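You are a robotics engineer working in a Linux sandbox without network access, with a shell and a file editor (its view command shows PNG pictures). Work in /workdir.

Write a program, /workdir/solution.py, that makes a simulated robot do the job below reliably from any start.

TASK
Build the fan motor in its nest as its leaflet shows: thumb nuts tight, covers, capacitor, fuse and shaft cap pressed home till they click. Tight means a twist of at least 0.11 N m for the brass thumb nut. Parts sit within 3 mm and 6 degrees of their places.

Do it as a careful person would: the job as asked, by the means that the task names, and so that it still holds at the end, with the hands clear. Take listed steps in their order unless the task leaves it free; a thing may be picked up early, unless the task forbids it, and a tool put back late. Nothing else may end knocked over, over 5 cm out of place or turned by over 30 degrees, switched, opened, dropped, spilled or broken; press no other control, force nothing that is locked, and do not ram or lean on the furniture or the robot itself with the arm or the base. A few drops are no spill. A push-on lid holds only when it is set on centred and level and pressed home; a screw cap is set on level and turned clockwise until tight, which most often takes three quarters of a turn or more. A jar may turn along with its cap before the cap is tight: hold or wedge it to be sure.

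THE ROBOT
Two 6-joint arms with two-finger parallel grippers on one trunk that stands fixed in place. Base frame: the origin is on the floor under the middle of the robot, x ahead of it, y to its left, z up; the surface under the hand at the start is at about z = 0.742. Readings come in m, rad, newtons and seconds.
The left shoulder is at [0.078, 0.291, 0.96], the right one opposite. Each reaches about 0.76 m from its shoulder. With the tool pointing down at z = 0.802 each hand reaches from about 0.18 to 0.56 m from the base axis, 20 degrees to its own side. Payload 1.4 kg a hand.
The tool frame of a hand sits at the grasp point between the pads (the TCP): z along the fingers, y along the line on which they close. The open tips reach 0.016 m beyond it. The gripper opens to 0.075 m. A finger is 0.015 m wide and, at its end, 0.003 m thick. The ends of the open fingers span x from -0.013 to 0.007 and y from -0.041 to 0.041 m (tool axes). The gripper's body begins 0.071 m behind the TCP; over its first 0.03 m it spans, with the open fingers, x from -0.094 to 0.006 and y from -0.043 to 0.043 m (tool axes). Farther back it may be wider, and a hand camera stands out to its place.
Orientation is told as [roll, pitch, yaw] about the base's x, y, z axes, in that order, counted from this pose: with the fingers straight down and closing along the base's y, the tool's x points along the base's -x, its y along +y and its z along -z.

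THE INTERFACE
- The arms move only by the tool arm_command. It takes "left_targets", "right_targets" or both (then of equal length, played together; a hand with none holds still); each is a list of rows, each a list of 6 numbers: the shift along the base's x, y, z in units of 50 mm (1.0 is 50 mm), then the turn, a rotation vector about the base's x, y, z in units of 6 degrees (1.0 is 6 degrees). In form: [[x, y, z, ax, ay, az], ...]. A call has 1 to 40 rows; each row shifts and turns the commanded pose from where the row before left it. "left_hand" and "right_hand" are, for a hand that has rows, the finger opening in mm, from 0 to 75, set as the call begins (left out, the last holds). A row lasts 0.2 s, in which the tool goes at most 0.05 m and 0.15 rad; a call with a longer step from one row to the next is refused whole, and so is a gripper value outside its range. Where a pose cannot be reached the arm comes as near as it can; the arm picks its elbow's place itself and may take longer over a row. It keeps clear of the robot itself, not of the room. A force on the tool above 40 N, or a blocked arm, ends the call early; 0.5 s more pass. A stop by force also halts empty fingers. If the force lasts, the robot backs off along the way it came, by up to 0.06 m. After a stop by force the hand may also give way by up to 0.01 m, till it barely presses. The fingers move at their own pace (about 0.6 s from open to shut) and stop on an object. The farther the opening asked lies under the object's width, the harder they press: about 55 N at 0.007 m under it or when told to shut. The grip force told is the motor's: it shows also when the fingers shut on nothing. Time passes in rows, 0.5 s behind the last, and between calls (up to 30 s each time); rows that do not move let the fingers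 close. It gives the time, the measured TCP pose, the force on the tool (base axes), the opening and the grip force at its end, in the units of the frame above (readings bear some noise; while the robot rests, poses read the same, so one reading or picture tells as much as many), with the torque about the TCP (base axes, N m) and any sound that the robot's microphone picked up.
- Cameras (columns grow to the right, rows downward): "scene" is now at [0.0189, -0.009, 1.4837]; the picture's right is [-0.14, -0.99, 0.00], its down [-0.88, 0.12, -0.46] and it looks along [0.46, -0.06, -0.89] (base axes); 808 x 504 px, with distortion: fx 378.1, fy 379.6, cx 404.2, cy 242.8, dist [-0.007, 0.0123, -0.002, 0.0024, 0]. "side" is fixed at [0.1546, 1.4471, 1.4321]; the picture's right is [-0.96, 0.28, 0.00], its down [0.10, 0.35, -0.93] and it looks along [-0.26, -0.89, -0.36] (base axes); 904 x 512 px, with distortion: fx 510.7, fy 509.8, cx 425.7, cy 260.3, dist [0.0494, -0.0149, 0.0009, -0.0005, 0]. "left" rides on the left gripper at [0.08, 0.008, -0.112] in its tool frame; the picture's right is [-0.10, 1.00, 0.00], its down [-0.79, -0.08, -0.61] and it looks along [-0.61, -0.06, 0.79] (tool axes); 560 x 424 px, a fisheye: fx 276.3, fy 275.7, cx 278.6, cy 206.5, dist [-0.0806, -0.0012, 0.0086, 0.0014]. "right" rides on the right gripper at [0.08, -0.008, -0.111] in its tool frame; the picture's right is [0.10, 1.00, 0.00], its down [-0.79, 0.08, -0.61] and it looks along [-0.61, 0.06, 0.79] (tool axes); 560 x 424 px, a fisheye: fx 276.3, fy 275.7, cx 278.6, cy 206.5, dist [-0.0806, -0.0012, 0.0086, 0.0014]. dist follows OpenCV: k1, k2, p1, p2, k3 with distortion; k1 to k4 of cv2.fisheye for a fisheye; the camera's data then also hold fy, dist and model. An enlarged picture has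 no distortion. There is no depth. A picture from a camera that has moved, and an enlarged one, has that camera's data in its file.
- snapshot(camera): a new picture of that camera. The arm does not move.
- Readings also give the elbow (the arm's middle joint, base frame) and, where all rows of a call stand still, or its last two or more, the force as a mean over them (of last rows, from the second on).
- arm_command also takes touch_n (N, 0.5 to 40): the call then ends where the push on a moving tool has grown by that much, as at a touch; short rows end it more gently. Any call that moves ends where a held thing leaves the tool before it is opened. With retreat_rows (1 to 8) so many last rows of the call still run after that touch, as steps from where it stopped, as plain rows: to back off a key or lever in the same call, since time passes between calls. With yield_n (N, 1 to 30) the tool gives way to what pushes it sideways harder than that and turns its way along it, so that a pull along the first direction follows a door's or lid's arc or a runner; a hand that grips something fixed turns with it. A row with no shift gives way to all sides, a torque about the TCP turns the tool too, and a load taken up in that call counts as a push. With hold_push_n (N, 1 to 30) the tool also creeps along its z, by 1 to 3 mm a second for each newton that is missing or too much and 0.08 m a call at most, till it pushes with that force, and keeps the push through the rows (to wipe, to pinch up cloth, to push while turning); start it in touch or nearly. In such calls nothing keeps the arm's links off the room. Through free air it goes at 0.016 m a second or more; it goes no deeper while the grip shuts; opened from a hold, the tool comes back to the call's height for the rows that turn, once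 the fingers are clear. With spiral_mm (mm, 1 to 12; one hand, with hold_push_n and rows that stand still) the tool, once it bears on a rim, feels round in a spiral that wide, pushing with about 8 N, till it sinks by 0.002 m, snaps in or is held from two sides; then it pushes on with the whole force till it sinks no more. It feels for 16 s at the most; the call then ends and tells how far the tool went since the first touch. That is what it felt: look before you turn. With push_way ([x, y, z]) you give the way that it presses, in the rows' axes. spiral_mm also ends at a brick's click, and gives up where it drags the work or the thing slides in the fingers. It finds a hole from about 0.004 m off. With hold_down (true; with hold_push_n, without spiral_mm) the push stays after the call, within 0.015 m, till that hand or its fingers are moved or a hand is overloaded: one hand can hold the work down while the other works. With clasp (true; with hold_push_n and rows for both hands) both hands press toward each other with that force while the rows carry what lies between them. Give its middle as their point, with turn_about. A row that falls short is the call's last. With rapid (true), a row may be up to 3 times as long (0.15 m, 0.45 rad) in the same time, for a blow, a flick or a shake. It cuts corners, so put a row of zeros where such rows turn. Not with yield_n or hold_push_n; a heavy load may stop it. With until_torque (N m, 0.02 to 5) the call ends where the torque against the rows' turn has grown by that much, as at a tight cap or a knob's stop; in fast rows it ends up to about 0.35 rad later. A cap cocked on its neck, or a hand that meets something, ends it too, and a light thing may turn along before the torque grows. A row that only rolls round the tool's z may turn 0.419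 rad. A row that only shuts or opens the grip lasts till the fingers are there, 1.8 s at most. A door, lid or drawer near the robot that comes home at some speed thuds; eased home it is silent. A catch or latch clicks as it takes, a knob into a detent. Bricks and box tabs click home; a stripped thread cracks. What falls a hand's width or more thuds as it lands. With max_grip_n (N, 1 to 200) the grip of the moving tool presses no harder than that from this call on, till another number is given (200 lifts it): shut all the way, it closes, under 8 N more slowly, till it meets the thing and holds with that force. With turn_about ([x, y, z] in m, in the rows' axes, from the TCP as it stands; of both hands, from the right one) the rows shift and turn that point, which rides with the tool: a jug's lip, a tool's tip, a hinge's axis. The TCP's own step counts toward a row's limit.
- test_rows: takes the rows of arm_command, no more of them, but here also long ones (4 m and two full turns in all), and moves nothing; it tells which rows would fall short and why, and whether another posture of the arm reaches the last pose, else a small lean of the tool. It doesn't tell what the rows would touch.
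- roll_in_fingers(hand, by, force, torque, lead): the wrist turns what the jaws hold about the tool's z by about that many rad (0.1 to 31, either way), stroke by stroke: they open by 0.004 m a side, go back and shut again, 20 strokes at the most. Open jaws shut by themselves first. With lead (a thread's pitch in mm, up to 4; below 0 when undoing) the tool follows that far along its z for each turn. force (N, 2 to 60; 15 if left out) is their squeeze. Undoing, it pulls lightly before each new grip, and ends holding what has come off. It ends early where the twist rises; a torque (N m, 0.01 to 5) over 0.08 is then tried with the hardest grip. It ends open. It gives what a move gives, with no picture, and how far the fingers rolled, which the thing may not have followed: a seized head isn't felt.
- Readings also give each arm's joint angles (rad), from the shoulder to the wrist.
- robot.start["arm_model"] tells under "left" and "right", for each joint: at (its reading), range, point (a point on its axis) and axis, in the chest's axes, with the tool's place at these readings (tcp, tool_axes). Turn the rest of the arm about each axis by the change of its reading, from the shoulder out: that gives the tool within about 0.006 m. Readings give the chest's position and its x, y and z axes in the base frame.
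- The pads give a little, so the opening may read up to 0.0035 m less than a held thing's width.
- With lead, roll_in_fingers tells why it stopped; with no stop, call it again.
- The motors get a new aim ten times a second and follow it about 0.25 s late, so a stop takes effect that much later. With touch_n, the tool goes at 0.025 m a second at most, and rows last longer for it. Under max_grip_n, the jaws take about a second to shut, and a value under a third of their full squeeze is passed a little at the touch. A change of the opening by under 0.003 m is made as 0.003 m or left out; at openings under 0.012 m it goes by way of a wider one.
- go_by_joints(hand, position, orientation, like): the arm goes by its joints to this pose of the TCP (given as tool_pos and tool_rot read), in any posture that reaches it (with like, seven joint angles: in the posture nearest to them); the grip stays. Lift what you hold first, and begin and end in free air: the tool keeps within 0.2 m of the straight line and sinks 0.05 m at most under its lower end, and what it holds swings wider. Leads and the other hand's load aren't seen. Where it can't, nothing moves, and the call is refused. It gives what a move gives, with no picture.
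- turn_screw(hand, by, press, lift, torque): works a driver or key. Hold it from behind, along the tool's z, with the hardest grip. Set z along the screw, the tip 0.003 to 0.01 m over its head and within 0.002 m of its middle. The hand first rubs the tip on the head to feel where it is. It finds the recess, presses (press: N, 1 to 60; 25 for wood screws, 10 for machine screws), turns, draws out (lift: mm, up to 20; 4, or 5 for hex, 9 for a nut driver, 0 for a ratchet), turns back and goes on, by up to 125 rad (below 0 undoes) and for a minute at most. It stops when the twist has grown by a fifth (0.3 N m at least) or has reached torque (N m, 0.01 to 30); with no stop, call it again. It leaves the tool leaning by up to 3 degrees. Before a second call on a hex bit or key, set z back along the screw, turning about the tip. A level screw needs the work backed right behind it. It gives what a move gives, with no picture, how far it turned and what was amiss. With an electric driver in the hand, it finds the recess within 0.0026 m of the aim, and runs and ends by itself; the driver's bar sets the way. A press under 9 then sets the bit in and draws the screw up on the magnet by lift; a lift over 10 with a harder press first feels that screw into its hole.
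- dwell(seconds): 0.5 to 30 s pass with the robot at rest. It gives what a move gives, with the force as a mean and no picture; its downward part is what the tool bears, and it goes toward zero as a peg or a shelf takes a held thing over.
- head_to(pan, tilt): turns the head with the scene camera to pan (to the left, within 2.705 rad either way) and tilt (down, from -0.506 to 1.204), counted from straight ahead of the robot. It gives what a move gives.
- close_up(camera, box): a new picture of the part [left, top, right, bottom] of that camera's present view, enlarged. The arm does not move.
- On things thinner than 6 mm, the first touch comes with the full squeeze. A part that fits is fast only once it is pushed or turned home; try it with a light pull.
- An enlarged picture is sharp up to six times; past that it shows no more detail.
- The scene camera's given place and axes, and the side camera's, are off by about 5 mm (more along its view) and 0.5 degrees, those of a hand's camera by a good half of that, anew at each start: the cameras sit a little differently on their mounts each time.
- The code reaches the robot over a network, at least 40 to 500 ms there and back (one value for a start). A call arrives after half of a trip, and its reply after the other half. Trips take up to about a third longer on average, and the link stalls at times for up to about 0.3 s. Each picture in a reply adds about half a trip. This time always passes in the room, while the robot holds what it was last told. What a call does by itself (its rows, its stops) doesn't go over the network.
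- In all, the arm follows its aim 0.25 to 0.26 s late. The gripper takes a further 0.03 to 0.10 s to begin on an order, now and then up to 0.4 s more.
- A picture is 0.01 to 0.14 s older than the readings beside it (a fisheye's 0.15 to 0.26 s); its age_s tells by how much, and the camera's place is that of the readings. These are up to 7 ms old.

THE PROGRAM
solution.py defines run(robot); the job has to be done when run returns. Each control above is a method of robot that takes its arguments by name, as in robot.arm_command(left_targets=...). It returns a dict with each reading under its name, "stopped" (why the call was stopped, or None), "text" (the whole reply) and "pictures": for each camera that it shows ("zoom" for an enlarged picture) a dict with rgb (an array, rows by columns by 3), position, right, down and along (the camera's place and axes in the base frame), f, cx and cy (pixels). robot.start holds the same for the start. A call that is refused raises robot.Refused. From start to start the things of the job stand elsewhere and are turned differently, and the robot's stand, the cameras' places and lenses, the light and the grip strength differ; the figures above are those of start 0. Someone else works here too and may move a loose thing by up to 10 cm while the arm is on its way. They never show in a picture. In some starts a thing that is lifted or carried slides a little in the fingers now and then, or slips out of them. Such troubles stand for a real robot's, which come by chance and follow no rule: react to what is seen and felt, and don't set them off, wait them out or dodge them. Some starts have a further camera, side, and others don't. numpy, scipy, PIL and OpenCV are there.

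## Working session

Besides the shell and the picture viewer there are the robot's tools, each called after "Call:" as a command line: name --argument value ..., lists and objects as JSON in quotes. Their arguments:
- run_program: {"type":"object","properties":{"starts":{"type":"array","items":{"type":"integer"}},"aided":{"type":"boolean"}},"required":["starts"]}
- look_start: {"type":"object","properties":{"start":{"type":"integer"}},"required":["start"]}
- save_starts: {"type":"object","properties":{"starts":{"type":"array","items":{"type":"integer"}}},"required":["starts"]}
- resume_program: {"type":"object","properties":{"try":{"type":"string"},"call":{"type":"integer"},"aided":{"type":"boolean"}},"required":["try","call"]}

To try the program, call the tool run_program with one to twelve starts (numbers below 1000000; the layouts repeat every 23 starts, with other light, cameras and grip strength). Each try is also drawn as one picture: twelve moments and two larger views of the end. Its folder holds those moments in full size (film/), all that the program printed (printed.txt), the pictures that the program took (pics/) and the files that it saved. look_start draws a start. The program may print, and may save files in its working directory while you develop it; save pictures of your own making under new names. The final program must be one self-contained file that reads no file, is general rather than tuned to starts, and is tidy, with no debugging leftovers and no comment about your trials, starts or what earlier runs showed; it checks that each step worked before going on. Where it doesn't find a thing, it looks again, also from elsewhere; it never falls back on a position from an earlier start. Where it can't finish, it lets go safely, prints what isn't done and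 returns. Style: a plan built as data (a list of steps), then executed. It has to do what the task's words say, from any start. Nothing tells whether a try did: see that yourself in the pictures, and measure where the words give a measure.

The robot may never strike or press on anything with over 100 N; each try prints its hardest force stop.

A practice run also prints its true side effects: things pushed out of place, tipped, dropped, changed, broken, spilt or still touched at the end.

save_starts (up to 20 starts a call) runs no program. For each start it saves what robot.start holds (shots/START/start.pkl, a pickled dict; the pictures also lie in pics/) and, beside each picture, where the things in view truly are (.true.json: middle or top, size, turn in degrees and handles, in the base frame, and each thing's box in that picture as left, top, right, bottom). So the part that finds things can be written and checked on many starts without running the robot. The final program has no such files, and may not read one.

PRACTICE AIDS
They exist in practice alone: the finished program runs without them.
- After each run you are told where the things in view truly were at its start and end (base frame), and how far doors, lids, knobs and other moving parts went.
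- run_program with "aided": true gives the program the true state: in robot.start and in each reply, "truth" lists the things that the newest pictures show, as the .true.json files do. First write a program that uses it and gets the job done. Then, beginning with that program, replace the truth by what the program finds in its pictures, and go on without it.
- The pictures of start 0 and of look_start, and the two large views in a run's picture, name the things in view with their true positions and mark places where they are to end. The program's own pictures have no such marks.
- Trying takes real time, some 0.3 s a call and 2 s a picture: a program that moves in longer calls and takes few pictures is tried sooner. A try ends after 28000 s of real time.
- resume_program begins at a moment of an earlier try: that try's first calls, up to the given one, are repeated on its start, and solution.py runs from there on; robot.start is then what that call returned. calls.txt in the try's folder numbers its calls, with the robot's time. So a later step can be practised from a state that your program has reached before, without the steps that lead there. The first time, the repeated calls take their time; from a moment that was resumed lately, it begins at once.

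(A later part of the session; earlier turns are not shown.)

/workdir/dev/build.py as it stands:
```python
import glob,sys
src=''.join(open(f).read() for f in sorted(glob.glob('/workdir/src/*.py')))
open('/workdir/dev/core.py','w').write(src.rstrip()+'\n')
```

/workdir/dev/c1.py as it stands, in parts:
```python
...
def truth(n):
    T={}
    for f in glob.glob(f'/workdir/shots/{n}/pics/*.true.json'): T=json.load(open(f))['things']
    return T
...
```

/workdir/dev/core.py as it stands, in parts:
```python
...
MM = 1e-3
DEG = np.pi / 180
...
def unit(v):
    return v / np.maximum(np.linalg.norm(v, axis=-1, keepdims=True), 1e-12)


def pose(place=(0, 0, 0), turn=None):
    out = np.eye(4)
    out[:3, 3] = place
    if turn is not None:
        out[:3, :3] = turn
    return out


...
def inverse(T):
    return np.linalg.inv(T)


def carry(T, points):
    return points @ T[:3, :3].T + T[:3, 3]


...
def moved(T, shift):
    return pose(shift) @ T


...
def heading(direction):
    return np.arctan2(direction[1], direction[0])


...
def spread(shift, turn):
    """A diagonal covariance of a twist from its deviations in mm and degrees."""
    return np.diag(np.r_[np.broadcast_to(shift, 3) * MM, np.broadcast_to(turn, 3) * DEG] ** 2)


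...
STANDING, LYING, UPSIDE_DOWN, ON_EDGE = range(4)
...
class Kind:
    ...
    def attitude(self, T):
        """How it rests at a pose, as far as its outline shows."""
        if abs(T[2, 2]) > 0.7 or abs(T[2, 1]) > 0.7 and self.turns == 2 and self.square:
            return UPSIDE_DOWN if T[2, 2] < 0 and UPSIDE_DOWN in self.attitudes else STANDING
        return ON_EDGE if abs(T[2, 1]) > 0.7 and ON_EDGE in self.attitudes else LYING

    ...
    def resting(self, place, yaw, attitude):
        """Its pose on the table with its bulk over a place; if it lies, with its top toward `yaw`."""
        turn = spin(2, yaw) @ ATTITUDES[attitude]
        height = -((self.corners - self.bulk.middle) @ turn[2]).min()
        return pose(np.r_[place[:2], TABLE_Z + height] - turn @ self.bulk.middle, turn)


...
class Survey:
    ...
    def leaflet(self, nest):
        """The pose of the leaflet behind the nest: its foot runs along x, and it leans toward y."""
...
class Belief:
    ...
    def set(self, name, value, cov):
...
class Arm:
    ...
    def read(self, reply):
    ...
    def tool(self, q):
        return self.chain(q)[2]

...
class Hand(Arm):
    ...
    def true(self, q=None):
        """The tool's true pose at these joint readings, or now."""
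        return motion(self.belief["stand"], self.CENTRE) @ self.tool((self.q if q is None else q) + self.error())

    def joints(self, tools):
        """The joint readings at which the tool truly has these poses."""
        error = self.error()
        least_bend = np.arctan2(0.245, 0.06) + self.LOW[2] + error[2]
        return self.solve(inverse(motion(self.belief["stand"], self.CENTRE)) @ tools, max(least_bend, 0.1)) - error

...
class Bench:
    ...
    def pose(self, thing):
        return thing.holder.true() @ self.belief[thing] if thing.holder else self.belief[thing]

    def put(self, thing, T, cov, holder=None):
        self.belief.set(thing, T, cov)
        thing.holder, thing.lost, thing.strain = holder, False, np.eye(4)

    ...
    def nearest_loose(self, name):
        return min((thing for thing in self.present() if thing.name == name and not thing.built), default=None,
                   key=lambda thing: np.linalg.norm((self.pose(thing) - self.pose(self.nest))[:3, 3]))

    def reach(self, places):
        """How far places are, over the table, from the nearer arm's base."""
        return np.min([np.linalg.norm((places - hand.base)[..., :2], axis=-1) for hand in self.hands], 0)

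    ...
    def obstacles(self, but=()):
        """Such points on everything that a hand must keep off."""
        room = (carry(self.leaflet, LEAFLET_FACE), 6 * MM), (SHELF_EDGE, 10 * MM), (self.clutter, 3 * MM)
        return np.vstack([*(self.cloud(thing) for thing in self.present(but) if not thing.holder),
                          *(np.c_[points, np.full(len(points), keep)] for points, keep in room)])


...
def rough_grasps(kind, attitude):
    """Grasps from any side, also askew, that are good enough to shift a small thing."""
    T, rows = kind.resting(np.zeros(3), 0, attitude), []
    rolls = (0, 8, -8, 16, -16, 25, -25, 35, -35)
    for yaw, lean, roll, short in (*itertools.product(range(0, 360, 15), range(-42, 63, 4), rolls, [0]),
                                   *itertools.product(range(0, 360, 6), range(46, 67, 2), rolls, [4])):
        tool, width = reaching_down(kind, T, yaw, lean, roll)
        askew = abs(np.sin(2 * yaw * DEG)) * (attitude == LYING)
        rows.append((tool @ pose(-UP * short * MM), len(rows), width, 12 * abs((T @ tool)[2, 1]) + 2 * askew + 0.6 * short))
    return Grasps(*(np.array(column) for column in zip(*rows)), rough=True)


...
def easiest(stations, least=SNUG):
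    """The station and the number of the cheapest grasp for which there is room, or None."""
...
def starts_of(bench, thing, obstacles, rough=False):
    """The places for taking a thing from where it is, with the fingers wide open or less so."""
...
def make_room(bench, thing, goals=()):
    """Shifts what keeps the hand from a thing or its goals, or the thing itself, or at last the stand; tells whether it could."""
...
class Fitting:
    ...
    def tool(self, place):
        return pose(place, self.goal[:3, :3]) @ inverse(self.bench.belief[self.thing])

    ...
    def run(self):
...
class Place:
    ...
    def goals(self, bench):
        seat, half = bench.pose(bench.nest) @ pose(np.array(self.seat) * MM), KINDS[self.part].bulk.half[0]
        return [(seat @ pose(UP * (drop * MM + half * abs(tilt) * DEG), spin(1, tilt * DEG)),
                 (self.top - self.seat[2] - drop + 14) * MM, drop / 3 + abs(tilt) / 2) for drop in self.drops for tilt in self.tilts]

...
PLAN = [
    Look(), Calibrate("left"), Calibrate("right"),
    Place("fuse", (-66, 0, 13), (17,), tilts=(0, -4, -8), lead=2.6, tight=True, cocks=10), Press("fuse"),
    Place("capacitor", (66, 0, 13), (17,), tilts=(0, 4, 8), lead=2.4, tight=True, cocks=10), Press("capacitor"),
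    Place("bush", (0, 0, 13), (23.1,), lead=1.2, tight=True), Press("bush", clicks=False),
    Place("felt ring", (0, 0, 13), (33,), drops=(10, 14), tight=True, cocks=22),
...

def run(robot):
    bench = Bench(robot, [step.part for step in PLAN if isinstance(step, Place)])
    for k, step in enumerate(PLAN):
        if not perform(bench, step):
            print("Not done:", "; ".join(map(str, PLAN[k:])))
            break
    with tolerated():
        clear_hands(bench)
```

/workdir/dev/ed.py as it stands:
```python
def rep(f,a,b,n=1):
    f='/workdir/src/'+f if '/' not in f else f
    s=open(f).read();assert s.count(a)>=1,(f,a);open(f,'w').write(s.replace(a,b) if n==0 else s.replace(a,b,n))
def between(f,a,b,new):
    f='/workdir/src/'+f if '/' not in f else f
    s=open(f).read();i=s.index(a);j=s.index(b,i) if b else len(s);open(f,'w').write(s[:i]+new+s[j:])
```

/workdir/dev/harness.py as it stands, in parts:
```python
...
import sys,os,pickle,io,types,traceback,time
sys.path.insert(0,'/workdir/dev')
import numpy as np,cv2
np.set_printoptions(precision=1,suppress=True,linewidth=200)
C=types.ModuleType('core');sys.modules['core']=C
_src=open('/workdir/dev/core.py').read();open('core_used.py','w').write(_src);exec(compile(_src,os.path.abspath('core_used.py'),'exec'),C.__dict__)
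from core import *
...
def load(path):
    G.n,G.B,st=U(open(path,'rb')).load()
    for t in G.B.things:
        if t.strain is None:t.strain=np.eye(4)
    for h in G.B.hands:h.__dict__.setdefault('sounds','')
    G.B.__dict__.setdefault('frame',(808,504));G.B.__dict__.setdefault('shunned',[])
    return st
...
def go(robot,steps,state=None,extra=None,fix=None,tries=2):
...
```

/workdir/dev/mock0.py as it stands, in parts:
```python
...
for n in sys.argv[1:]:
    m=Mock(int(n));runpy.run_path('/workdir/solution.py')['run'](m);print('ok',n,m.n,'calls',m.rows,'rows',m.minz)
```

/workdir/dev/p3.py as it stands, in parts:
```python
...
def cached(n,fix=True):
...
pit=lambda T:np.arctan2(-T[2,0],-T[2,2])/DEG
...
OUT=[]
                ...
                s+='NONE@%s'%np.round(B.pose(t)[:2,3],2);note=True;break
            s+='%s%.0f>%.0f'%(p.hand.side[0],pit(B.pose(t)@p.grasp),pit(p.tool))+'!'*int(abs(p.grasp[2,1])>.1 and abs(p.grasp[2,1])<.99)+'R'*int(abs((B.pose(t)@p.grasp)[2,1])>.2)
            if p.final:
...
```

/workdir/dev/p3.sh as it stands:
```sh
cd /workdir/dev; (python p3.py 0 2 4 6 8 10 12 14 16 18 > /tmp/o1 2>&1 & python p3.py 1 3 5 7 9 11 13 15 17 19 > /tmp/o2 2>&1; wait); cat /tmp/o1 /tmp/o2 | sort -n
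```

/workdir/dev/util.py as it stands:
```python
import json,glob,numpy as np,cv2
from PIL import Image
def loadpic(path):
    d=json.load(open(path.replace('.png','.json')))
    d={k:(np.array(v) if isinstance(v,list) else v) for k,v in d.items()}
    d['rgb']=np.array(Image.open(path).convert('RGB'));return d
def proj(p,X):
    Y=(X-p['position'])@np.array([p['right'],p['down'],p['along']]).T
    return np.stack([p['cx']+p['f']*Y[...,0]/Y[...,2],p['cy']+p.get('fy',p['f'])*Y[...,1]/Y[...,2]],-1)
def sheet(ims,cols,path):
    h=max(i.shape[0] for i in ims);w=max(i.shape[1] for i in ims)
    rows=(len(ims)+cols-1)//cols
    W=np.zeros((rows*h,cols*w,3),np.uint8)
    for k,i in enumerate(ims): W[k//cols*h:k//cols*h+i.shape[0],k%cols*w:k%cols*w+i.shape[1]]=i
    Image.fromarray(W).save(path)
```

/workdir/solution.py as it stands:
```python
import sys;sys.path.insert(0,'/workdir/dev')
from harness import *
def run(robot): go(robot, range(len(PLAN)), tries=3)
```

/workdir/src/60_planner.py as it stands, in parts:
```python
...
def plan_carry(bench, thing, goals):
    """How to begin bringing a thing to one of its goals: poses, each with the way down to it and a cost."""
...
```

```bash
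cd /workdir/dev; tail -n 3 /tmp/d0; tail -n 3 /tmp/d7; cat p5.py | head -40; cat ../src/30_vision.py | sed -n 1,240p
```

```text
The blue cover is seen to be down, but no click was heard.
The shaft cap is seen to be down, but no click was heard.
0 0:7/0 1:25/0 2:32/0 3:168/44 4:85/0 5:100/16 6:85/0 7:55/1 8:0/0 9:44/3 10:0/0 11:43/8 12:85/0 13:47/1 14:0/2 15:48/0 16:45/0 17:45/0 18:51/1 19:45/1 20:55/0 21:40/0 22:63/1 23:45/0 24:72/1 25:45/0 26:65/1 27:60/0 28:0/0 29:51/0 30:0/0 31:63/1 32:85/0 33:105/2 34:85/0 35:0/0 total 1850 690
The blue cover is seen to be down, but no click was heard.
The shaft cap is seen to be down, but no click was heard.
7 0:6/0 1:26/0 2:33/0 3:95/2 4:85/0 5:87/1 6:85/0 7:55/0 8:0/0 9:41/1 10:0/0 11:51/4 12:85/0 13:44/1 14:79/9 15:41/0 16:89/6 17:55/0 18:53/0 19:50/0 20:43/0 21:39/0 22:55/0 23:38/0 24:62/0 25:45/0 26:58/0 27:60/0 28:0/0 29:43/0 30:0/0 31:52/0 32:85/0 33:84/2 34:85/0 35:0/0 total 1813 684
# survey check for marked parts: crops of cap/fuse/capacitor + top sightings; refreshes /tmp/sv*.pkl
from p3 import *
from util import sheet
LOG=[]
_ex=Survey.examine
def ex(s,*a,**k):
    r=_ex(s,*a,**k);LOG.append((r,len(a)>4));return r
Survey.examine=ex
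for n in map(int,sys.argv[1:]):
    LOG.clear();B=Bench(Fake(n),NAMES);B.survey();V=B.overview().view;TR=truth(n)
    pickle.dump(([None if t.lost else B.pose(t) for t in B.things],B.leaflet,B.clutter,B.free,B.unseen),open(f'/tmp/sv{n}.pkl','wb'))
    out=[];ims=[]
    for t in B.things[1:]:
        if t.lost:out.append(t.name+' LOST');continue
        c=carry(B.pose(t),t.kind.middle);d=[np.linalg.norm(c-x['centre']) for x in TR if NM.get(x['name'],x['name'])==t.name]
        if d and min(d)>.02:out.append(t.name+' off %.0f'%(min(d)*1e3))
        if (B.pose(t)[2,2]<.5) and not t.kind.lies:out.append(t.name+' lying')
    for nm in ('shaft cap','fuse','capacitor'):
        t=[t for t in B.things if t.name==nm][0]
        if t.lost:ims.append(np.zeros((130,130,3),np.uint8));continue
        T=B.pose(t);u=V.project(carry(T,t.kind.middle));M=np.array([[1.5,0,65-1.5*u[0]],[0,1.5,65-1.5*u[1]]]);im=cv2.warpAffine(V.rgb,M,(130,130),flags=cv2.INTER_CUBIC)
        for p in V.project(V.edges([(t.kind.solids,T)],(),5)[0]):im[int(p[1]*1.5+M[1,2]+.5)%130,int(p[0]*1.5+M[0,2]+.5)%130]=(255,0,255)
        p=V.project(carry(T,UP*t.kind.height*1.3))*1.5+M[:,2];cv2.circle(im,(int(p[0]),int(p[1])),3,(0,255,255),-1);cv2.putText(im,str(n),(2,14),0,.5,(255,255,255));ims.append(im)
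        L=sorted([(r.score,th,r.middle) for r,th in LOG if r.kind is t.kind],key=lambda x:-x[0]);keep=[]
        for s,th,m in L:
            if all(np.linalg.norm(m-k[2])>.01 for k in keep):keep.append((s,th,m))
        if keep[0][0]<.45 or keep[1][0]>.15:out.append(nm[:5]+' '+' '.join('%.2f%s(%.2f,%.2f)'%(s,'t'*th,*m[:2]) for s,th,m in keep[:3]))
    cv2.imwrite(f'/tmp/mk{n}.png',np.hstack(ims)[...,::-1]);print(n,out,flush=True)

# ---------------------------------------------------------------- fitting solids to a picture

def camera_of(picture):
    axes = np.array([picture["right"], picture["down"], picture["along"]]).T
    return pose(picture["position"], Rotation.from_matrix(axes).as_matrix())


def in_sight(eye, points, bodies):
    """Which points no body hides from the eye."""
    seen = np.ones(len(points), bool)
    for solids, T in bodies:
        back = inverse(T)
        start, local = carry(back, eye), carry(back, points)
        for solid in solids:
            seen[seen] = ~solid.hides(start, local[seen], 0.9 * MM)
    return seen


class View:
    """An enlarged picture, the pose of its camera, and the doubt where the table is in it. Bodies are pairs of solids and a pose."""

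    TONES = np.array([[0.33, 0.34, 0.33], [0.9, -0.9, 0.0], [0.35, 0.35, -0.7]], np.float32)
    RIM = 48

    def __init__(self, picture, camera, doubt=spread(0, 0)):
        self.rgb, self.f = picture["rgb"], picture["f"]
        self.centre = np.array([picture["cx"], picture["cy"]])
        self.size = np.array(self.rgb.shape[1::-1])
        self.camera, self.doubt = camera, doubt
        exposure = np.float32(np.clip(95 / (np.median(self.rgb[::4, ::4].mean(-1)) + 1), 0.9, 2))
        self.tones = cv2.GaussianBlur(self.rgb * exposure, (0, 0), 1.0) @ self.TONES.T
        self.responses = {}

    @property
    def eye(self):
        return self.camera[:3, 3]

    def depth(self, points):
        return (points - self.eye) @ self.camera[:3, 2]

    def project(self, points):
        local = (points - self.eye) @ self.camera[:3, :3]
        return self.centre + self.f * local[..., :2] / np.maximum(local[..., 2:], 1e-3)

    def holds(self, pixels, margin=0):
        return ((pixels > margin) & (pixels < self.size - 1 - margin)).all(-1)

    def onto_level(self, pixels, z):
        rays = np.concatenate([(pixels - self.centre) / self.f, np.ones_like(pixels[..., :1])], -1)
        rays = rays @ self.camera[:3, :3].T
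        return self.eye + rays * (z - self.eye[2]) / rays[..., 2:]

    @staticmethod
    def sample(image, pixels):
        grid = pixels.astype(np.float32).reshape(len(pixels), -1, 2)
        out = cv2.remap(image, grid, None, cv2.INTER_LINEAR, borderMode=cv2.BORDER_REPLICATE)
        return out.reshape(pixels.shape[:-1] + image.shape[2:])

    def visible(self, points, bodies):
        seen = self.holds(self.project(points), 4)
        seen[seen] = in_sight(self.eye, points[seen], bodies)
        return seen

    def silhouette(self, bodies):
        mask = np.zeros(self.rgb.shape[:2], np.uint8)
        for solids, T in bodies:
            for solid in solids:
                corners = carry(T, solid.corners)
                corners = corners[self.depth(corners) > 0.01]
                if len(corners) > 2:
                    cv2.fillConvexPoly(mask, cv2.convexHull(self.project(corners).round().astype(np.int32)), 1)
        return mask

    def marked(self, kind, T, others):
        """How well the picture bears out the kind's marks, if it has this pose."""
        score = 0.0
        for mark in kind.marks:
            pairs = carry(T, mark.pairs * MM)
            weight = min(1, 2.5 * T[:3, :3] @ mark.normal @ unit(self.eye - pairs[0].mean(0)) - 0.5)
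            seen = weight > 0 and self.visible(pairs[0], others)
            if np.mean(seen) > 0.5:
                a, b = self.sample(self.tones, self.project(pairs[:, seen]))[..., 0]
                contrast = np.percentile(np.abs(a - b) / (np.maximum(a, b) + 20), 85)
                score += weight * mark.sign * np.log(np.clip(contrast / mark.level, 0.3, 4))
        return score

    def right_way_round(self, kind, T, others, lead=0.0):
        """Of the ways in which a marked thing could rest within the same outline, the one that its marks show, and by what lead."""
        ways = 4 if kind.square else 2
        turned = [kind.turned_over(T, 2 * np.pi * k / ways) for k in range(ways)]
        fits = [self.fit([(kind.solids, one)], others, carry(T, kind.middle), spread(2, 2), 4 * MM) for one in turned]
        scores = np.array([self.marked(kind, fit.motion @ one, others) + 5 * fit.support for fit, one in zip(fits, turned)])
        scores[0] += lead
        return turned[scores.argmax()] if scores.argmax() else T, np.ptp(np.sort(scores)[-2:])

    def edges(self, bodies, others=(), gap=7):
        """Points and tangents of the visible edges of the bodies, some `gap` pixels apart."""
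        points, tangents = [np.zeros((0, 3))], [np.zeros((0, 3))]
        for solids, T in bodies:
            eye = carry(inverse(T), self.eye)
            for solid in solids:
                step = gap * max(np.linalg.norm(solid.middle - eye), 0.05) / self.f
                p, t = solid.edges(eye, min(step, max(4 * MM, solid.radius / 4)))
                points.append(carry(T, p))
                tangents.append(t @ T[:3, :3].T)
        points, tangents = np.vstack(points), np.vstack(tangents)
        seen = self.visible(points, [*bodies, *others])
        return points[seen], tangents[seen]

    def normals(self, points, tangents):
        pixels = self.project(points)
        along = unit(self.project(points + 1e-4 * tangents) - pixels)
        return pixels, along @ np.array([[0, 1], [-1, 0]])

    def crossings(self, pixels, normals, reach):
        """Offsets and weights of the picture's edges along each normal."""
        steps = np.arange(-reach - 2, reach + 3)
        along = normals @ np.array([[0, -1], [1, 0]])
        grid = (pixels[:, None, None] + steps[None, :, None, None] * normals[:, None, None]
                + np.array([-2.5, 0, 2.5])[None, None, :, None] * along[:, None, None])
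        strip = self.sample(self.tones, grid)
        profile = strip.mean(2)
        slope = np.linalg.norm(profile[:, 2:] - profile[:, :-2], axis=-1) / 2
        sideways = np.linalg.norm(strip[:, 2:-2, 2] - strip[:, 2:-2, 0], axis=-1) / 5
        left, mid, right = slope[:, :-2], slope[:, 1:-1], slope[:, 2:]
        peak = (mid > left) & (mid >= right)
        offsets = steps[2:-2] + np.where(peak, (right - left) / np.maximum(2 * (2 * mid - left - right), 1e-6), 0)
        weights = peak * mid ** 2 / (mid ** 2 + 3.0 ** 2 + (3 * sideways) ** 2) * (mid / (mid + 6)) ** 0.5
        return offsets, weights

    def response(self, shrink):
        """Edge strength in eight directions on a picture shrunk by a whole factor."""
        if shrink not in self.responses:
            w, h = self.size // shrink
            small = cv2.resize(self.tones[:h * shrink, :w * shrink], (w, h), interpolation=cv2.INTER_AREA)
            dx, dy = (cv2.Sobel(small, cv2.CV_32F, k, 1 - k) / 8 for k in (1, 0))
            xx, xy, yy = (dx * dx).sum(-1), (dx * dy).sum(-1), (dy * dy).sum(-1)
            c, s = np.cos(np.arange(8) * np.pi / 8), np.sin(np.arange(8) * np.pi / 8)
            maps = [(a * a * xx + 2 * a * b * xy + b * b * yy) / (xx + yy + 16) for a, b in zip(c, s)]
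            maps = [(m ** 3).astype(np.float32) for m in maps]
            self.responses[shrink] = [np.pad(m - 0.7 * cv2.blur(m, (9, 9)), self.RIM) for m in maps]
        return self.responses[shrink]

    def shifts(self, bodies, others, about, prior, reach, count=3):
        """The best few twists, pure shifts within reach, that lay the edges on the picture's; with scores."""
        points, tangents = self.edges(bodies, others, 8)
        if len(points) < 8:
            return [(0.0, np.zeros(6))]
        scale = np.median(self.depth(points)) / self.f
        shrink = int(np.clip(round(reach / scale / 16), 1, 5))
        r = min(int(reach / scale / shrink) + 1, self.RIM - 1)
        pixels, normals = self.normals(points, tangents)
        maps = self.response(shrink)
        bins = np.round(heading(normals.T) / (np.pi / 8)).astype(int) % 8
        score = np.zeros((2 * r + 1, 2 * r + 1), np.float32)
        for (u, v), b in zip(((pixels + 0.5) / shrink).astype(int) + self.RIM - r, bins):
            score += maps[b][v:v + 2 * r + 1, u:u + 2 * r + 1]
        rows, cols = np.nonzero(score == cv2.dilate(score, np.ones((5, 5))))
        order = np.argsort(-score[rows, cols])[:count]
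        ray = (about - self.eye) / self.depth(about)
        across = self.camera[:3, :2] - np.outer(self.camera[:3, 2], ray @ self.camera[:3, :2])
        blend = prior[:3, :3] @ across @ np.linalg.inv(across.T @ prior[:3, :3] @ across) * scale * shrink
        return [(score[v, u] / len(points) ** 0.7, np.r_[blend @ [u - r, v - r], 0, 0, 0])
                for v, u in zip(rows[order], cols[order]) if score[v, u] >= min(0.6 * score.max(), score.max())]

    def settle(self, bodies, others, about, prior, twist, widths):
        """Draws the bodies' edges onto the picture's, from a twist, with ever narrower windows."""
        information = np.linalg.inv(prior)
        for width in widths:
            start = motion(twist, about)
            points, tangents = self.edges([(s, start @ T) for s, T in bodies], others)
            if len(points) < 8:
                return Fit(np.eye(4), about, np.zeros((6, 6)), 0.0, 0)
            pixels, normals = self.normals(points, tangents)
            offsets, weights = self.crossings(pixels, normals, int(3 * width) + 2)
            local = (points - self.eye) @ self.camera[:3, :3]
            pull = np.c_[normals, -(normals * local[:, :2]).sum(1) / local[:, 2]] * self.f / local[:, 2:]
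            pull = pull @ self.camera[:3, :3].T
            rates = np.c_[pull, np.cross(points - about - twist[:3], pull)]
            step = np.zeros(6)
            for _ in range(5):
                match = weights * np.exp(-0.5 * ((offsets - (rates @ step)[:, None]) / width) ** 2)
                total = match.sum(1)
                trust = total / (total + 0.15) * min(1, 60 / len(points)) ** 0.5 / max(width, 1) ** 2
                aim = (match * offsets).sum(1) / np.maximum(total, 1e-9)
                gain = rates.T @ (rates * trust[:, None])
                step = np.linalg.solve(gain + information, rates.T @ (trust * aim) - information @ twist)
            twist = twist_of(motion(step, about + twist[:3]) @ start, about)
        return Fit(motion(twist, about), about, gain, float(np.minimum(total / 0.5, 1).mean()), len(points))

    def fit(self, bodies, others, about, prior, search=0.0):
        """The rigid motion, with covariance `prior` about a point, that fits the bodies to the picture."""
        starts = [np.zeros(6)]
        if search:
            ray, scored = unit(about - self.eye), []
            for way in (np.r_[ray, 0, 0, 0], np.r_[0, 0, 0, ray]):
                step = 1.3 * prior @ way / np.sqrt(way @ prior @ way)
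                starts += [step, -step]
            for start in starts:
                tried = [(solids, motion(start, about) @ T) for solids, T in bodies]
                scored += [(score, start + shift)
                           for score, shift in self.shifts(tried, others, about + start[:3], prior, search, 2)]
            starts = [start for _, start in sorted(scored, key=lambda one: -one[0])[:3]]
        fits = [self.settle(bodies, others, about, prior, start, (6, 4, 2.5, 1.6, 1.1)) for start in starts]
        return max(fits, key=lambda fit: fit.support * fit.count ** 0.3)

    def resting_fits(self, kind, pixel, others, attitudes, reach):
        """The support and the pose of some good fits of a kind on the table near a pixel, at any turn."""
        fits = []
        for attitude in attitudes:
            place = self.onto_level(pixel, carry(kind.resting((0, 0), 0, attitude), kind.bulk.middle)[2])
            level = attitude in (LYING, ON_EDGE)
            prior = self.doubt + (spread((10, 10, 2), 9) if level and kind.height > 0.1 else spread((10, 10, 0.3), (0.2, 0.2, 8)))
            period = 2 * np.pi / (max(kind.turns, 1) if not level else 1 if len(kind.solids) > 1 else 2)
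            step, tries = np.clip(0.005 / kind.radius, 5 * DEG, 15 * DEG), []
            for yaw in np.arange(0, period, step) if level or kind.turns else [0.0]:
                T = kind.resting(place, yaw, attitude)
                score, twist = self.shifts([(kind.solids, T)], others, place, prior, reach, 1)[0]
                tries.append((score, moved(T, twist[:3])))
            for _, T in sorted(tries, key=lambda one: -one[0])[:3]:
                fit = self.fit([(kind.solids, T)], others, carry(T, kind.bulk.middle), prior)
                fits.append((fit.support, fit.motion @ T))
        return fits


@dataclass
class Fit:
    motion: np.ndarray
    about: np.ndarray
    gain: np.ndarray
    support: float
    count: int
```

```bash
cd /workdir/dev; bash p3.sh
```

```text
0 fuse:r10>10,r50>-40,r8>8,l28>28 104s
1 [shaft cap r38~-0 c3.7 >0.29] 17s
2 [shaft cap r53~29 c13.1 >0.33] l30/64 21s
3  21s
4 rotor:r-29>60R 20s
5  23s
6 rotor:l38>38,l-34>56 26s
7 [shaft cap l40~-24 c9.7 >0.35] rotor:l30>30R,r-30>60 l22/64 51s
8 [capacitor r30~0 c1.7 >0.34] capac:r2>2,l50>-40,r4>4 [shaft cap r30 c6.6 >0.42] 19s
9  24s
10 l26/64 20s
11 bush:l24>24,l16>16 rotor:r-9>76R 25s
12 bush:l28>28,r16>16 STUCK:nut l19/64 nut:NONE@[ 0.79 -0.16] 15s
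13  22s
14 [stand r40 c3.8 >0.43] [shaft cap r56~0 c8.4 >0.37] rotor:r41>34R,l-34>56 back:(np.True_, np.float64(3.8)) 25s
15 bush:l24>24,r16>16 felt :r24>24,r-16>-16 d10 24s
16 [shaft cap r53~29 c10.8 >0.34] l30/64 16s
17 [shield r24 c3.0 >0.39] [stand r48 c5.9 >0.41] [shaft cap r38~0 c2.2 >0.38] r26/60 back:(np.True_, np.float64(4.7)) 25s
18  28s
19 [fuse l50~-0 c1.9 >0.30] fuse:r22>22,l-38>52,l28>28 l49/24 22s
```

```bash
cd /workdir/dev; cat > p6.py <<'E'
# how far can a standing nut be reached by rough grasps?
from p3 import *
B=cached(12)
for x in truth(12):print(x['name'],np.round(x['centre'],3),'%.3f'%B.reach(np.array(x['centre'])))
t=max((t for t in B.things if t.name=='nut'),key=lambda t:B.reach(B.pose(t)[:3,3]));T=B.pose(t).copy();h=B.hands[1]
u=unit((T[:3,3]-h.base)*[1,1,0])
for d in (0,2,4,6,8,10,14,20):
    B.put(t,moved(T,-u*d*MM),B.ON_TABLE)
    ob=B.obstacles([t,B.stand]);f=easiest(sum(starts_of(B,t,ob,True),[]))
    if f:
        s,k=f;X=s.tools[k];print(d,'%.3f'%B.reach(B.pose(t)[:3,3]),'pitch %.0f roll %.0f cost %.1f'%(pit(X),np.arcsin(X[2,1])/DEG,s.cost[k]),np.round(h.joints(X),2))
    else:print(d,None)
E
python p6.py; ls ../runs | grep -E "start(12|35|58)" ; ls ../shots/ | head -30
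```

```text
stator [0.446 0.083 0.763] 0.443
rotor [ 0.76  -0.158  0.809] 0.714
front motor shield [ 0.636 -0.243  0.756] 0.579
bronze bush [ 0.259 -0.015  0.752] 0.348
felt ring [ 0.411 -0.194  0.75 ] 0.367
red spacer [ 0.52  -0.308  0.748] 0.460
bronze bush [0.59  0.044 0.752] 0.589
felt ring [0.38 0.02 0.75] 0.425
red spacer [ 0.48  -0.229  0.748] 0.426
brass thumb nut [0.551 0.076 0.749] 0.540
brass thumb nut [ 0.787 -0.155  0.749] 0.741
brass thumb nut [ 0.632 -0.007  0.749] 0.643
brass thumb nut [ 0.528 -0.186  0.749] 0.482
black bearing cover [ 0.473 -0.144  0.754] 0.441
blue bearing cover [ 0.614 -0.357  0.754] 0.557
black capacitor [ 0.383 -0.122  0.751] 0.369
0 None
2 None
4 None
6 None
8 None
10 None
14 None
20 None
009_start12
0
1
10
11
12
13
14
15
16
17
18
19
2
3
4
5
6
7
8
9
```

```bash
cd /workdir; ls shots/12 shots/12/pics runs/009_start12 runs/009_start12/pics | head -50; python - <<'E'
import json,glob
for f in glob.glob('/workdir/shots/12/pics/*.true.json'):
    d=json.load(open(f));print(f)
    L=d if isinstance(d,list) else d.get('things',d)
    for x in L:
        if any(k in x['name'] for k in('nut','rotor','stand')):print('  ',x)
E
```

```text
runs/009_start12:
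calls.txt
data.pkl
film
film.png
pics
printed.txt
solution.py

runs/009_start12/pics:
000_left.json
000_left.png
000_right.json
000_right.png
000_scene.json
000_scene.png
000_side.json
000_side.png
003_zoom.json
003_zoom.png
006_zoom.json
006_zoom.png
007_zoom.json
007_zoom.png
008_zoom.json
008_zoom.png
009_zoom.json
009_zoom.png
010_zoom.json
010_zoom.png
013_zoom.json
013_zoom.png
015_zoom.json
015_zoom.png
018_zoom.json
018_zoom.png
020_zoom.json
020_zoom.png
023_zoom.json
023_zoom.png
049_zoom.json
049_zoom.png
052_zoom.json
052_zoom.png
054_zoom.json
054_zoom.png
057_zoom.json
057_zoom.png
059_zoom.json
059_zoom.png
/workdir/shots/12/pics/000_side.true.json
   {'name': 'rotor', 'centre': [0.76, -0.158, 0.809], 'size': [0.045, 0.045, 0.135], 'yaw': 172.0, 'tilt': 0, 'foot_top_z': [0.742, 0.877], 'box': [721, 277, 737, 309]}
   {'name': 'brass thumb nut', 'centre': [0.551, 0.076, 0.749], 'size': [0.018, 0.018, 0.014], 'yaw': 86.0, 'tilt': 0, 'foot_top_z': [0.742, 0.756]}
   {'name': 'brass thumb nut', 'centre': [0.787, -0.155, 0.749], 'size': [0.018, 0.018, 0.014], 'yaw': -166.0, 'tilt': 0, 'foot_top_z': [0.742, 0.756], 'box': [732, 306, 738, 311]}
   {'name': 'brass thumb nut', 'centre': [0.632, -0.007, 0.749], 'size': [0.018, 0.018, 0.014], 'yaw': -35.0, 'tilt': 0, 'foot_top_z': [0.742, 0.756]}
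   {'name': 'brass thumb nut', 'centre': [0.528, -0.186, 0.749], 'size': [0.018, 0.018, 0.014], 'yaw': -69.0, 'tilt': 0, 'foot_top_z': [0.742, 0.756]}
/workdir/shots/12/pics/000_scene.true.json
   {'name': 'rotor', 'centre': [0.76, -0.158, 0.809], 'size': [0.045, 0.045, 0.135], 'yaw': 172.0, 'tilt': 0, 'foot_top_z': [0.742, 0.877], 'box': [434, 104, 450, 143]}
   {'name': 'brass thumb nut', 'centre': [0.551, 0.076, 0.749], 'size': [0.018, 0.018, 0.014], 'yaw': 86.0, 'tilt': 0, 'foot_top_z': [0.742, 0.756]}
   {'name': 'brass thumb nut', 'centre': [0.787, -0.155, 0.749], 'size': [0.018, 0.018, 0.014], 'yaw': -166.0, 'tilt': 0, 'foot_top_z': [0.742, 0.756]}
   {'name': 'brass thumb nut', 'centre': [0.632, -0.007, 0.749], 'size': [0.018, 0.018, 0.014], 'yaw': -35.0, 'tilt': 0, 'foot_top_z': [0.742, 0.756], 'box': [389, 171, 396, 179]}
   {'name': 'brass thumb nut', 'centre': [0.528, -0.186, 0.749], 'size': [0.018, 0.018, 0.014], 'yaw': -69.0, 'tilt': 0, 'foot_top_z': [0.742, 0.756], 'box': [457, 199, 464, 207]}
/workdir/shots/12/pics/000_right.true.json
   {'name': 'rotor', 'centre': [0.76, -0.158, 0.809], 'size': [0.045, 0.045, 0.135], 'yaw': 172.0, 'tilt': 0, 'foot_top_z': [0.742, 0.877], 'box': [311, 278, 334, 328]}
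   {'name': 'brass thumb nut', 'centre': [0.551, 0.076, 0.749], 'size': [0.018, 0.018, 0.014], 'yaw': 86.0, 'tilt': 0, 'foot_top_z': [0.742, 0.756], 'box': [449, 216, 458, 226]}
   {'name': 'brass thumb nut', 'centre': [0.787, -0.155, 0.749], 'size': [0.018, 0.018, 0.014], 'yaw': -166.0, 'tilt': 0, 'foot_top_z': [0.742, 0.756]}
   {'name': 'brass thumb nut', 'centre': [0.632, -0.007, 0.749], 'size': [0.018, 0.018, 0.014], 'yaw': -35.0, 'tilt': 0, 'foot_top_z': [0.742, 0.756]}
   {'name': 'brass thumb nut', 'centre': [0.528, -0.186, 0.749], 'size': [0.018, 0.018, 0.014], 'yaw': -69.0, 'tilt': 0, 'foot_top_z': [0.742, 0.756], 'box': [329, 193, 341, 205]}
/workdir/shots/12/pics/000_left.true.json
   {'name': 'rotor', 'centre': [0.76, -0.158, 0.809], 'size': [0.045, 0.045, 0.135], 'yaw': 172.0, 'tilt': 0, 'foot_top_z': [0.742, 0.877]}
   {'name': 'brass thumb nut', 'centre': [0.551, 0.076, 0.749], 'size': [0.018, 0.018, 0.014], 'yaw': 86.0, 'tilt': 0, 'foot_top_z': [0.742, 0.756], 'box': [281, 244, 291, 255]}
   {'name': 'brass thumb nut', 'centre': [0.787, -0.155, 0.749], 'size': [0.018, 0.018, 0.014], 'yaw': -166.0, 'tilt': 0, 'foot_top_z': [0.742, 0.756]}
   {'name': 'brass thumb nut', 'centre': [0.632, -0.007, 0.749], 'size': [0.018, 0.018, 0.014], 'yaw': -35.0, 'tilt': 0, 'foot_top_z': [0.742, 0.756], 'box': [242, 276, 251, 286]}
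   {'name': 'brass thumb nut', 'centre': [0.528, -0.186, 0.749], 'size': [0.018, 0.018, 0.014], 'yaw': -69.0, 'tilt': 0, 'foot_top_z': [0.742, 0.756]}
```

```bash
cd /workdir; python - <<'E'
import cv2,numpy as np
ims=[]
for f,c,r in(('000_side',(730,297),45),('000_scene',(442,130),45),('000_right',(322,305),45)):
    im=cv2.imread(f'shots/12/pics/{f}.png');ims.append(cv2.resize(im[c[1]-r:c[1]+r,c[0]-r:c[0]+r],(400,400),interpolation=cv2.INTER_CUBIC))
cv2.imwrite('pics/a.png',np.hstack(ims))
E
cat runs/009_start12/printed.txt | head -20; ls runs | grep -E "start(35|58|81)"
```

```text
(no output)
```

View /workdir/pics/a.png

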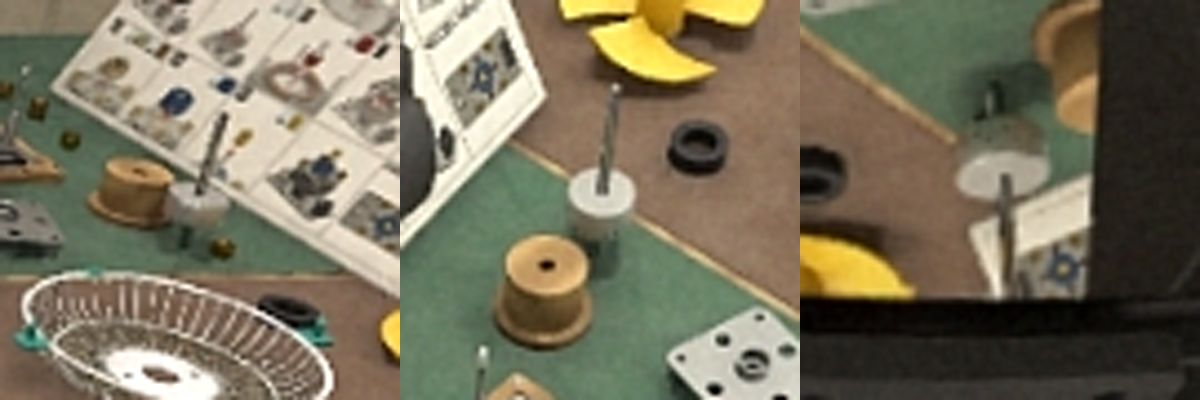

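```bash
cd /workdir/dev; cat > p6.py <<'E'
# how far can a standing nut be reached by rough grasps?
from p3 import *
B=cached(12)
t=max((t for t in B.things if t.name=='nut'),key=lambda t:B.reach(B.pose(t)[:3,3]));T=B.pose(t).copy();h=B.hands[1]
rot=[x for x in B.things if x.name=='rotor'][0];rot.lost=True
print('stand',B.pose(B.stand)[:3,3],'leaflet',B.leaflet[:3,3],np.degrees(heading(B.leaflet[:3,0])))
u=unit((T[:3,3]-h.base)*[1,1,0])
for nm,fo in (('all',lambda:B.obstacles([t])),('nostand',lambda:B.obstacles([t,B.stand])),('none',lambda:np.zeros((0,4)))):
  for d in (-6,-3,0,3,6,10,14,20):
    B.put(t,moved(T,-u*d*MM),B.ON_TABLE)
    f=easiest(sum(starts_of(B,t,fo(),True),[]))
    if f:
        s,k=f;X=s.tools[k];print(nm,d,'%.3f'%B.reach(B.pose(t)[:3,3]),'pitch %.0f roll %.0f cost %.1f'%(pit(X),np.arcsin(X[2,1])/DEG,s.cost[k]),np.round(h.joints(X),2))
    else:print(nm,d,None)
c=B.clutter;c=c[np.linalg.norm(c[:,:2]-T[:2,3],axis=1)<.09];print(np.round((c-T[:3,3])*1e3)[::4])
E
python p6.py
```

```text
stand [ 0.7082 -0.1178  0.7419] leaflet [ 0.754  -0.0139  0.7419] -37.52431151519928
all -6 None
all -3 None
all 0 None
all 3 None
all 6 None
all 10 0.731 pitch 55 roll 30 cost 14.6 [ 0.14  1.5  -1.02  0.04  0.06  0.58]
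all 14 0.727 pitch 51 roll 28 cost 13.7 [ 0.17  1.53 -1.12  0.19 -0.05  0.65]
all 20 0.721 pitch 53 roll 29 cost 12.7 [ 0.12  1.49 -1.03  0.1   0.16  0.51]
nostand -6 None
nostand -3 None
nostand 0 None
nostand 3 None
nostand 6 None
nostand 10 0.731 pitch 55 roll 30 cost 14.6 [ 0.14  1.5  -1.02  0.04  0.06  0.58]
nostand 14 0.727 pitch 51 roll 28 cost 13.7 [ 0.17  1.53 -1.12  0.19 -0.05  0.65]
nostand 20 0.721 pitch 53 roll 21 cost 12.1 [ 0.16  1.52 -1.11  0.19  0.04  0.41]
none -6 None
none -3 None
none 0 None
none 3 0.738 pitch 55 roll 30 cost 14.6 [ 0.19  1.54 -1.1   0.09 -0.17  0.71]
none 6 0.735 pitch 55 roll 30 cost 13.9 [ 0.19  1.5  -1.02  0.05 -0.17  0.71]
none 10 0.731 pitch 53 roll 29 cost 12.3 [ 0.19  1.5  -1.05  0.11 -0.16  0.71]
none 14 0.727 pitch 51 roll 28 cost 11.7 [ 0.19  1.51 -1.09  0.18 -0.16  0.72]
none 20 0.721 pitch 55 roll 13 cost 9.9 [ 0.19  1.52 -1.13  0.2  -0.07  0.33]
[[ 45. -77.  18.]]
```

```bash
cd /workdir/dev; sed -e 's/rolls = (0, 8, -8, 16, -16, 25, -25, 35, -35)/rolls = (0, 8, -8, 16, -16, 25, -25, 35, -35,42,-42,50,-50,58,-58)/' core.py > /tmp/core_try.py; cp core.py /tmp/core_keep.py; cp /tmp/core_try.py core.py; python p6.py; cp /tmp/core_keep.py core.py
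```

```text
stand [ 0.7082 -0.1178  0.7419] leaflet [ 0.754  -0.0139  0.7419] -37.52431151519928
all -6 0.747 pitch 40 roll 46 cost 16.3 [ 0.17  1.55 -1.12  0.13 -0.15  1.1 ]
all -3 0.744 pitch 40 roll 46 cost 15.7 [ 0.17  1.51 -1.03  0.08 -0.15  1.1 ]
all 0 0.741 pitch 40 roll 46 cost 15.2 [ 0.17  1.52 -1.04  0.09 -0.14  1.1 ]
all 3 0.738 pitch 38 roll 45 cost 14.8 [ 0.17  1.49 -1.01  0.12 -0.14  1.11]
all 6 0.735 pitch 38 roll 45 cost 14.4 [ 0.17  1.46 -0.94  0.09 -0.14  1.11]
all 10 0.731 pitch 36 roll 43 cost 13.8 [ 0.17  1.5  -1.06  0.19 -0.14  1.11]
all 14 0.727 pitch 41 roll 38 cost 13.2 [ 0.17  1.51 -1.09  0.22 -0.14  0.98]
all 20 0.721 pitch 41 roll 38 cost 12.4 [ 0.17  1.44 -0.94  0.14 -0.14  0.98]
nostand -6 0.747 pitch 45 roll 48 cost 15.1 [ 0.24  1.55 -1.05  0.05 -0.44  1.26]
nostand -3 0.744 pitch 45 roll 48 cost 14.7 [ 0.24  1.51 -0.98  0.01 -0.44  1.27]
nostand 0 0.741 pitch 45 roll 48 cost 14.4 [ 0.24  1.48 -0.92 -0.02 -0.44  1.27]
nostand 3 0.738 pitch 50 roll 43 cost 14.2 [ 0.24  1.5  -0.98  0.02 -0.44  1.13]
nostand 6 0.735 pitch 50 roll 43 cost 14.0 [ 0.24  1.47 -0.92 -0.01 -0.44  1.13]
nostand 10 0.731 pitch 46 roll 41 cost 13.2 [ 0.24  1.5  -1.02  0.14 -0.42  1.16]
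nostand 14 0.727 pitch 46 roll 41 cost 12.7 [ 0.24  1.46 -0.93  0.1  -0.42  1.16]
nostand 20 0.721 pitch 53 roll 21 cost 12.1 [ 0.16  1.52 -1.11  0.19  0.04  0.41]
none -6 0.747 pitch 45 roll 48 cost 14.6 [ 0.17  1.52 -0.97 -0.05 -0.15  1.09]
none -3 0.744 pitch 50 roll 43 cost 14.3 [ 0.18  1.53 -1.02 -0.02 -0.16  0.96]
none 0 0.741 pitch 50 roll 43 cost 14.0 [ 0.18  1.5  -0.95 -0.05 -0.16  0.96]
none 3 0.738 pitch 52 roll 35 cost 13.6 [ 0.19  1.5  -1.    0.04 -0.16  0.83]
none 6 0.735 pitch 46 roll 41 cost 13.0 [ 0.18  1.5  -1.02  0.08 -0.15  0.97]
none 10 0.731 pitch 50 roll 35 cost 12.3 [ 0.18  1.51 -1.04  0.1  -0.16  0.83]
none 14 0.727 pitch 51 roll 28 cost 11.7 [ 0.19  1.51 -1.09  0.18 -0.16  0.72]
none 20 0.721 pitch 55 roll 13 cost 9.9 [ 0.19  1.52 -1.13  0.2  -0.07  0.33]
[[ 45. -77.  18.]]
```

```bash
cd /workdir; python - <<'E'
import sys;sys.path.insert(0,'dev')
from ed import *
rep('src/60_planner.py',"rolls = (0, 8, -8, 16, -16, 25, -25, 35, -35)","rolls = (0, 8, -8, 16, -16, 25, -25, 35, -35, 46, -46, 58, -58)")
E
python dev/build.py; cd dev; cat > p7.py <<'E'
# offline: parts that have fallen over
from p3 import *
import p3
n=int(sys.argv[1]);B=cached(n);done=set()
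for st in PLAN:
    if not isinstance(st,Place):continue
    seat=B.pose(B.nest)@pose(np.array(st.seat)*MM);t=B.nearest_loose(st.part);T0=B.pose(t).copy();res=[]
    if st.part not in('rotor','fuse','capacitor','stator') and not(st.part=='nut' and 'nut' in done):
      for att,yaw in((LYING,0),(LYING,1.2),(LYING,2.6),(LYING,4.4),(UPSIDE_DOWN,0)):
        if att==UPSIDE_DOWN and t.kind.reversible or att==LYING and st.part=='shield':continue
        B.put(t,t.kind.resting(carry(T0,t.kind.middle),yaw,att),B.ON_TABLE);s='';t0=time.time();p3.OUT.clear()
        for k in range(7):
            p=plan_carry(B,t,st.goals(B))
            if p is None:
                if make_room(B,t,st.goals(B)):s+='M';continue
                s+='NONE';break
            s+='%s%.0f>%.0f'%(p.hand.side[0],pit(B.pose(t)@p.grasp),pit(p.tool))
            if p.final:break
            B.put(t,p.tool@inverse(p.grasp),B.ON_TABLE);s+='LUS'[[LYING,UPSIDE_DOWN,STANDING].index(t.kind.attitude(B.pose(t)))]+','
        else:s+='LOOP'
        res.append(s+'(%.0fs)'%(time.time()-t0))
      print(n,st.part,'%.2f'%B.reach(T0[:3,3]),' | '.join(res),flush=True)
    done.add(st.part);B.put(t,seat,spread(1,1));t.built=True
E
(timeout 560 python p7.py 0 > /tmp/o1 2>&1 & timeout 560 python p7.py 13 > /tmp/o2 2>&1; wait); cat /tmp/o1 /tmp/o2
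```

```text
0 bush 0.48 l18>18L,l-34>56S,l16>16(9s) | l10>10L,r10>10L,r54>-36S,r16>16(12s) | l54>-36S,l16>16(7s) | l-34>56S,l16>16(3s)
0 felt ring 0.30 l10>10L,r46>-44(7s) | r18>18L,l50>-40(7s) | l10>10L,r46>-44(6s) | r46>-44(3s)
0 black cover 0.33 l10>10L,l-26>64(16s) | l10>10L,l-26>64(16s) | r6>6L,l-26>64(16s) | l-26>64(8s) | l52>-38L,l10>10L,l-26>64(25s)
0 spacer 0.44 l30>30L,l-26>64(4s) | r18>18L,l50>-40(4s) | r10>10L,l-26>64(4s) | r46>-44(2s)
0 spacer 0.43 l10>10L,l-34>56(2s) | l-26>64(0s) | l50>-40(2s) | l-30>60(0s)
0 shield 0.35 NONE(37s)
0 nut 0.55 NONE(17s) | Ml-22>68(4s) | NONE(17s) | l38>38L,l-22>68(1s) | l48>-42L,r50>-40(1s)
0 bush 0.28 l-22>68(0s) | l-30>60(0s) | l10>10L,r-30>60(2s) | l-22>68(0s)
0 felt ring 0.23 l-34>56(0s) | l-34>56(0s) | r34>34L,l-34>56(1s) | r10>10L,l-30>60(1s)
0 blue cover 0.23 r-34>56(0s) | r-34>56(0s) | r-10>-10L,r-34>56(1s) | r10>10L,l-30>60(1s) | l52>-38L,l-34>56(1s)
0 shaft cap 0.52 r18>18L,l-34>56(2s) | r18>18L,l-34>56(2s) | r14>14L,r-34>56(1s) | r50>-40S,r16>16(1s) | r52>-38L,r-34>56(2s)
13 bush 0.45 l14>14L,l-30>60(3s) | l46>-44S,l16>16(1s) | l50>-40S,l16>16(1s) | r50>-40S,l16>16(1s)
13 felt ring 0.38 l10>10L,l-30>60(4s) | l10>10L,l-30>60(4s) | l10>10L,l-30>60(3s) | l10>10L,l-30>60(4s)
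13 black cover 0.55 r18>18L,r-30>60(11s) | r22>22L,r-30>60(11s) | r22>22L,l-30>60(10s) | r-30>60(5s) | r56>-34L,l10>10L,l-30>60(15s)
13 spacer 0.35 l10>10L,l-26>64(3s) | l10>10L,l-26>64(3s) | l54>-36(2s) | l-26>64(1s)
13 spacer 0.40 r-14>76(0s) | l-22>68(1s) | r-34>56(0s) | r14>14L,l-34>56(2s)
13 shield 0.60 NONE(14s)
13 nut 0.58 Ml-18>72(2s) | Ml-34>56(1s) | Ml2>2L,l50>-40(3s) | Ml-22>68(1s) | l48>-42L,l-30>60(1s)
13 bush 0.26 l-10>80(0s) | l-30>60(0s) | l-14>-14L,l-30>60(2s) | l-14>-14L,l-30>60(2s)
13 felt ring 0.29 l-26>64(0s) | l-34>56(0s) | r18>18L,l-34>56(1s) | l-26>64(0s)
13 blue cover 0.42 r22>22L,l-34>56(1s) | r22>22L,l-34>56(1s) | r-34>56(0s) | l-26>64(0s) | l52>-38L,l-34>56(1s)
13 shaft cap 0.50 r14>14L,l-34>56(2s) | r18>18L,l-34>56(1s) | r-34>56(0s) | r50>-40S,l16>16(1s) | l52>-38L,l-34>56(1s)
```

```bash
cd /workdir; cat > dev/mk.py <<'E'
# solution.py = harness with the core embedded (reads no file)
import sys
h=open('/workdir/dev/harness.py').read().replace("sys.path.insert(0,'/workdir/dev')\n","").replace("_src=open('/workdir/dev/core.py').read()","_src="+repr(open('/workdir/dev/core.py').read()))
open('/workdir/solution.py','w').write(h+"\ndef run(robot):\n    go(robot,range(len(PLAN)),tries=%s)\n"%sys.argv[1])
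E
python dev/build.py; python dev/mk.py 4; cd /tmp && python -c "
import importlib.util as u
s=u.spec_from_file_location('solution','/workdir/solution.py');m=u.module_from_spec(s);s.loader.exec_module(m);print(len(m.PLAN),m.run)"; cd /workdir
```

```text
36 <function run at 0x7f005fb3d440>
```

Call:
run_program --starts '[97,99,100,102,103,104,106,107,108,109,110,111]'

```text
start 97: the simulator could not run this start; take another

start 99: the simulator could not run this start; take another

start 100: the simulator could not run this start; take another

start 102: the simulator could not run this start; take another

start 103: the simulator could not run this start; take another

start 104: the simulator could not run this start; take another

start 106: the simulator could not run this start; take another

start 107: the simulator could not run this start; take another

start 108: the simulator could not run this start; take another

start 109: the simulator could not run this start; take another

start 110: the simulator could not run this start; take another

start 111: the simulator could not run this start; take another
```

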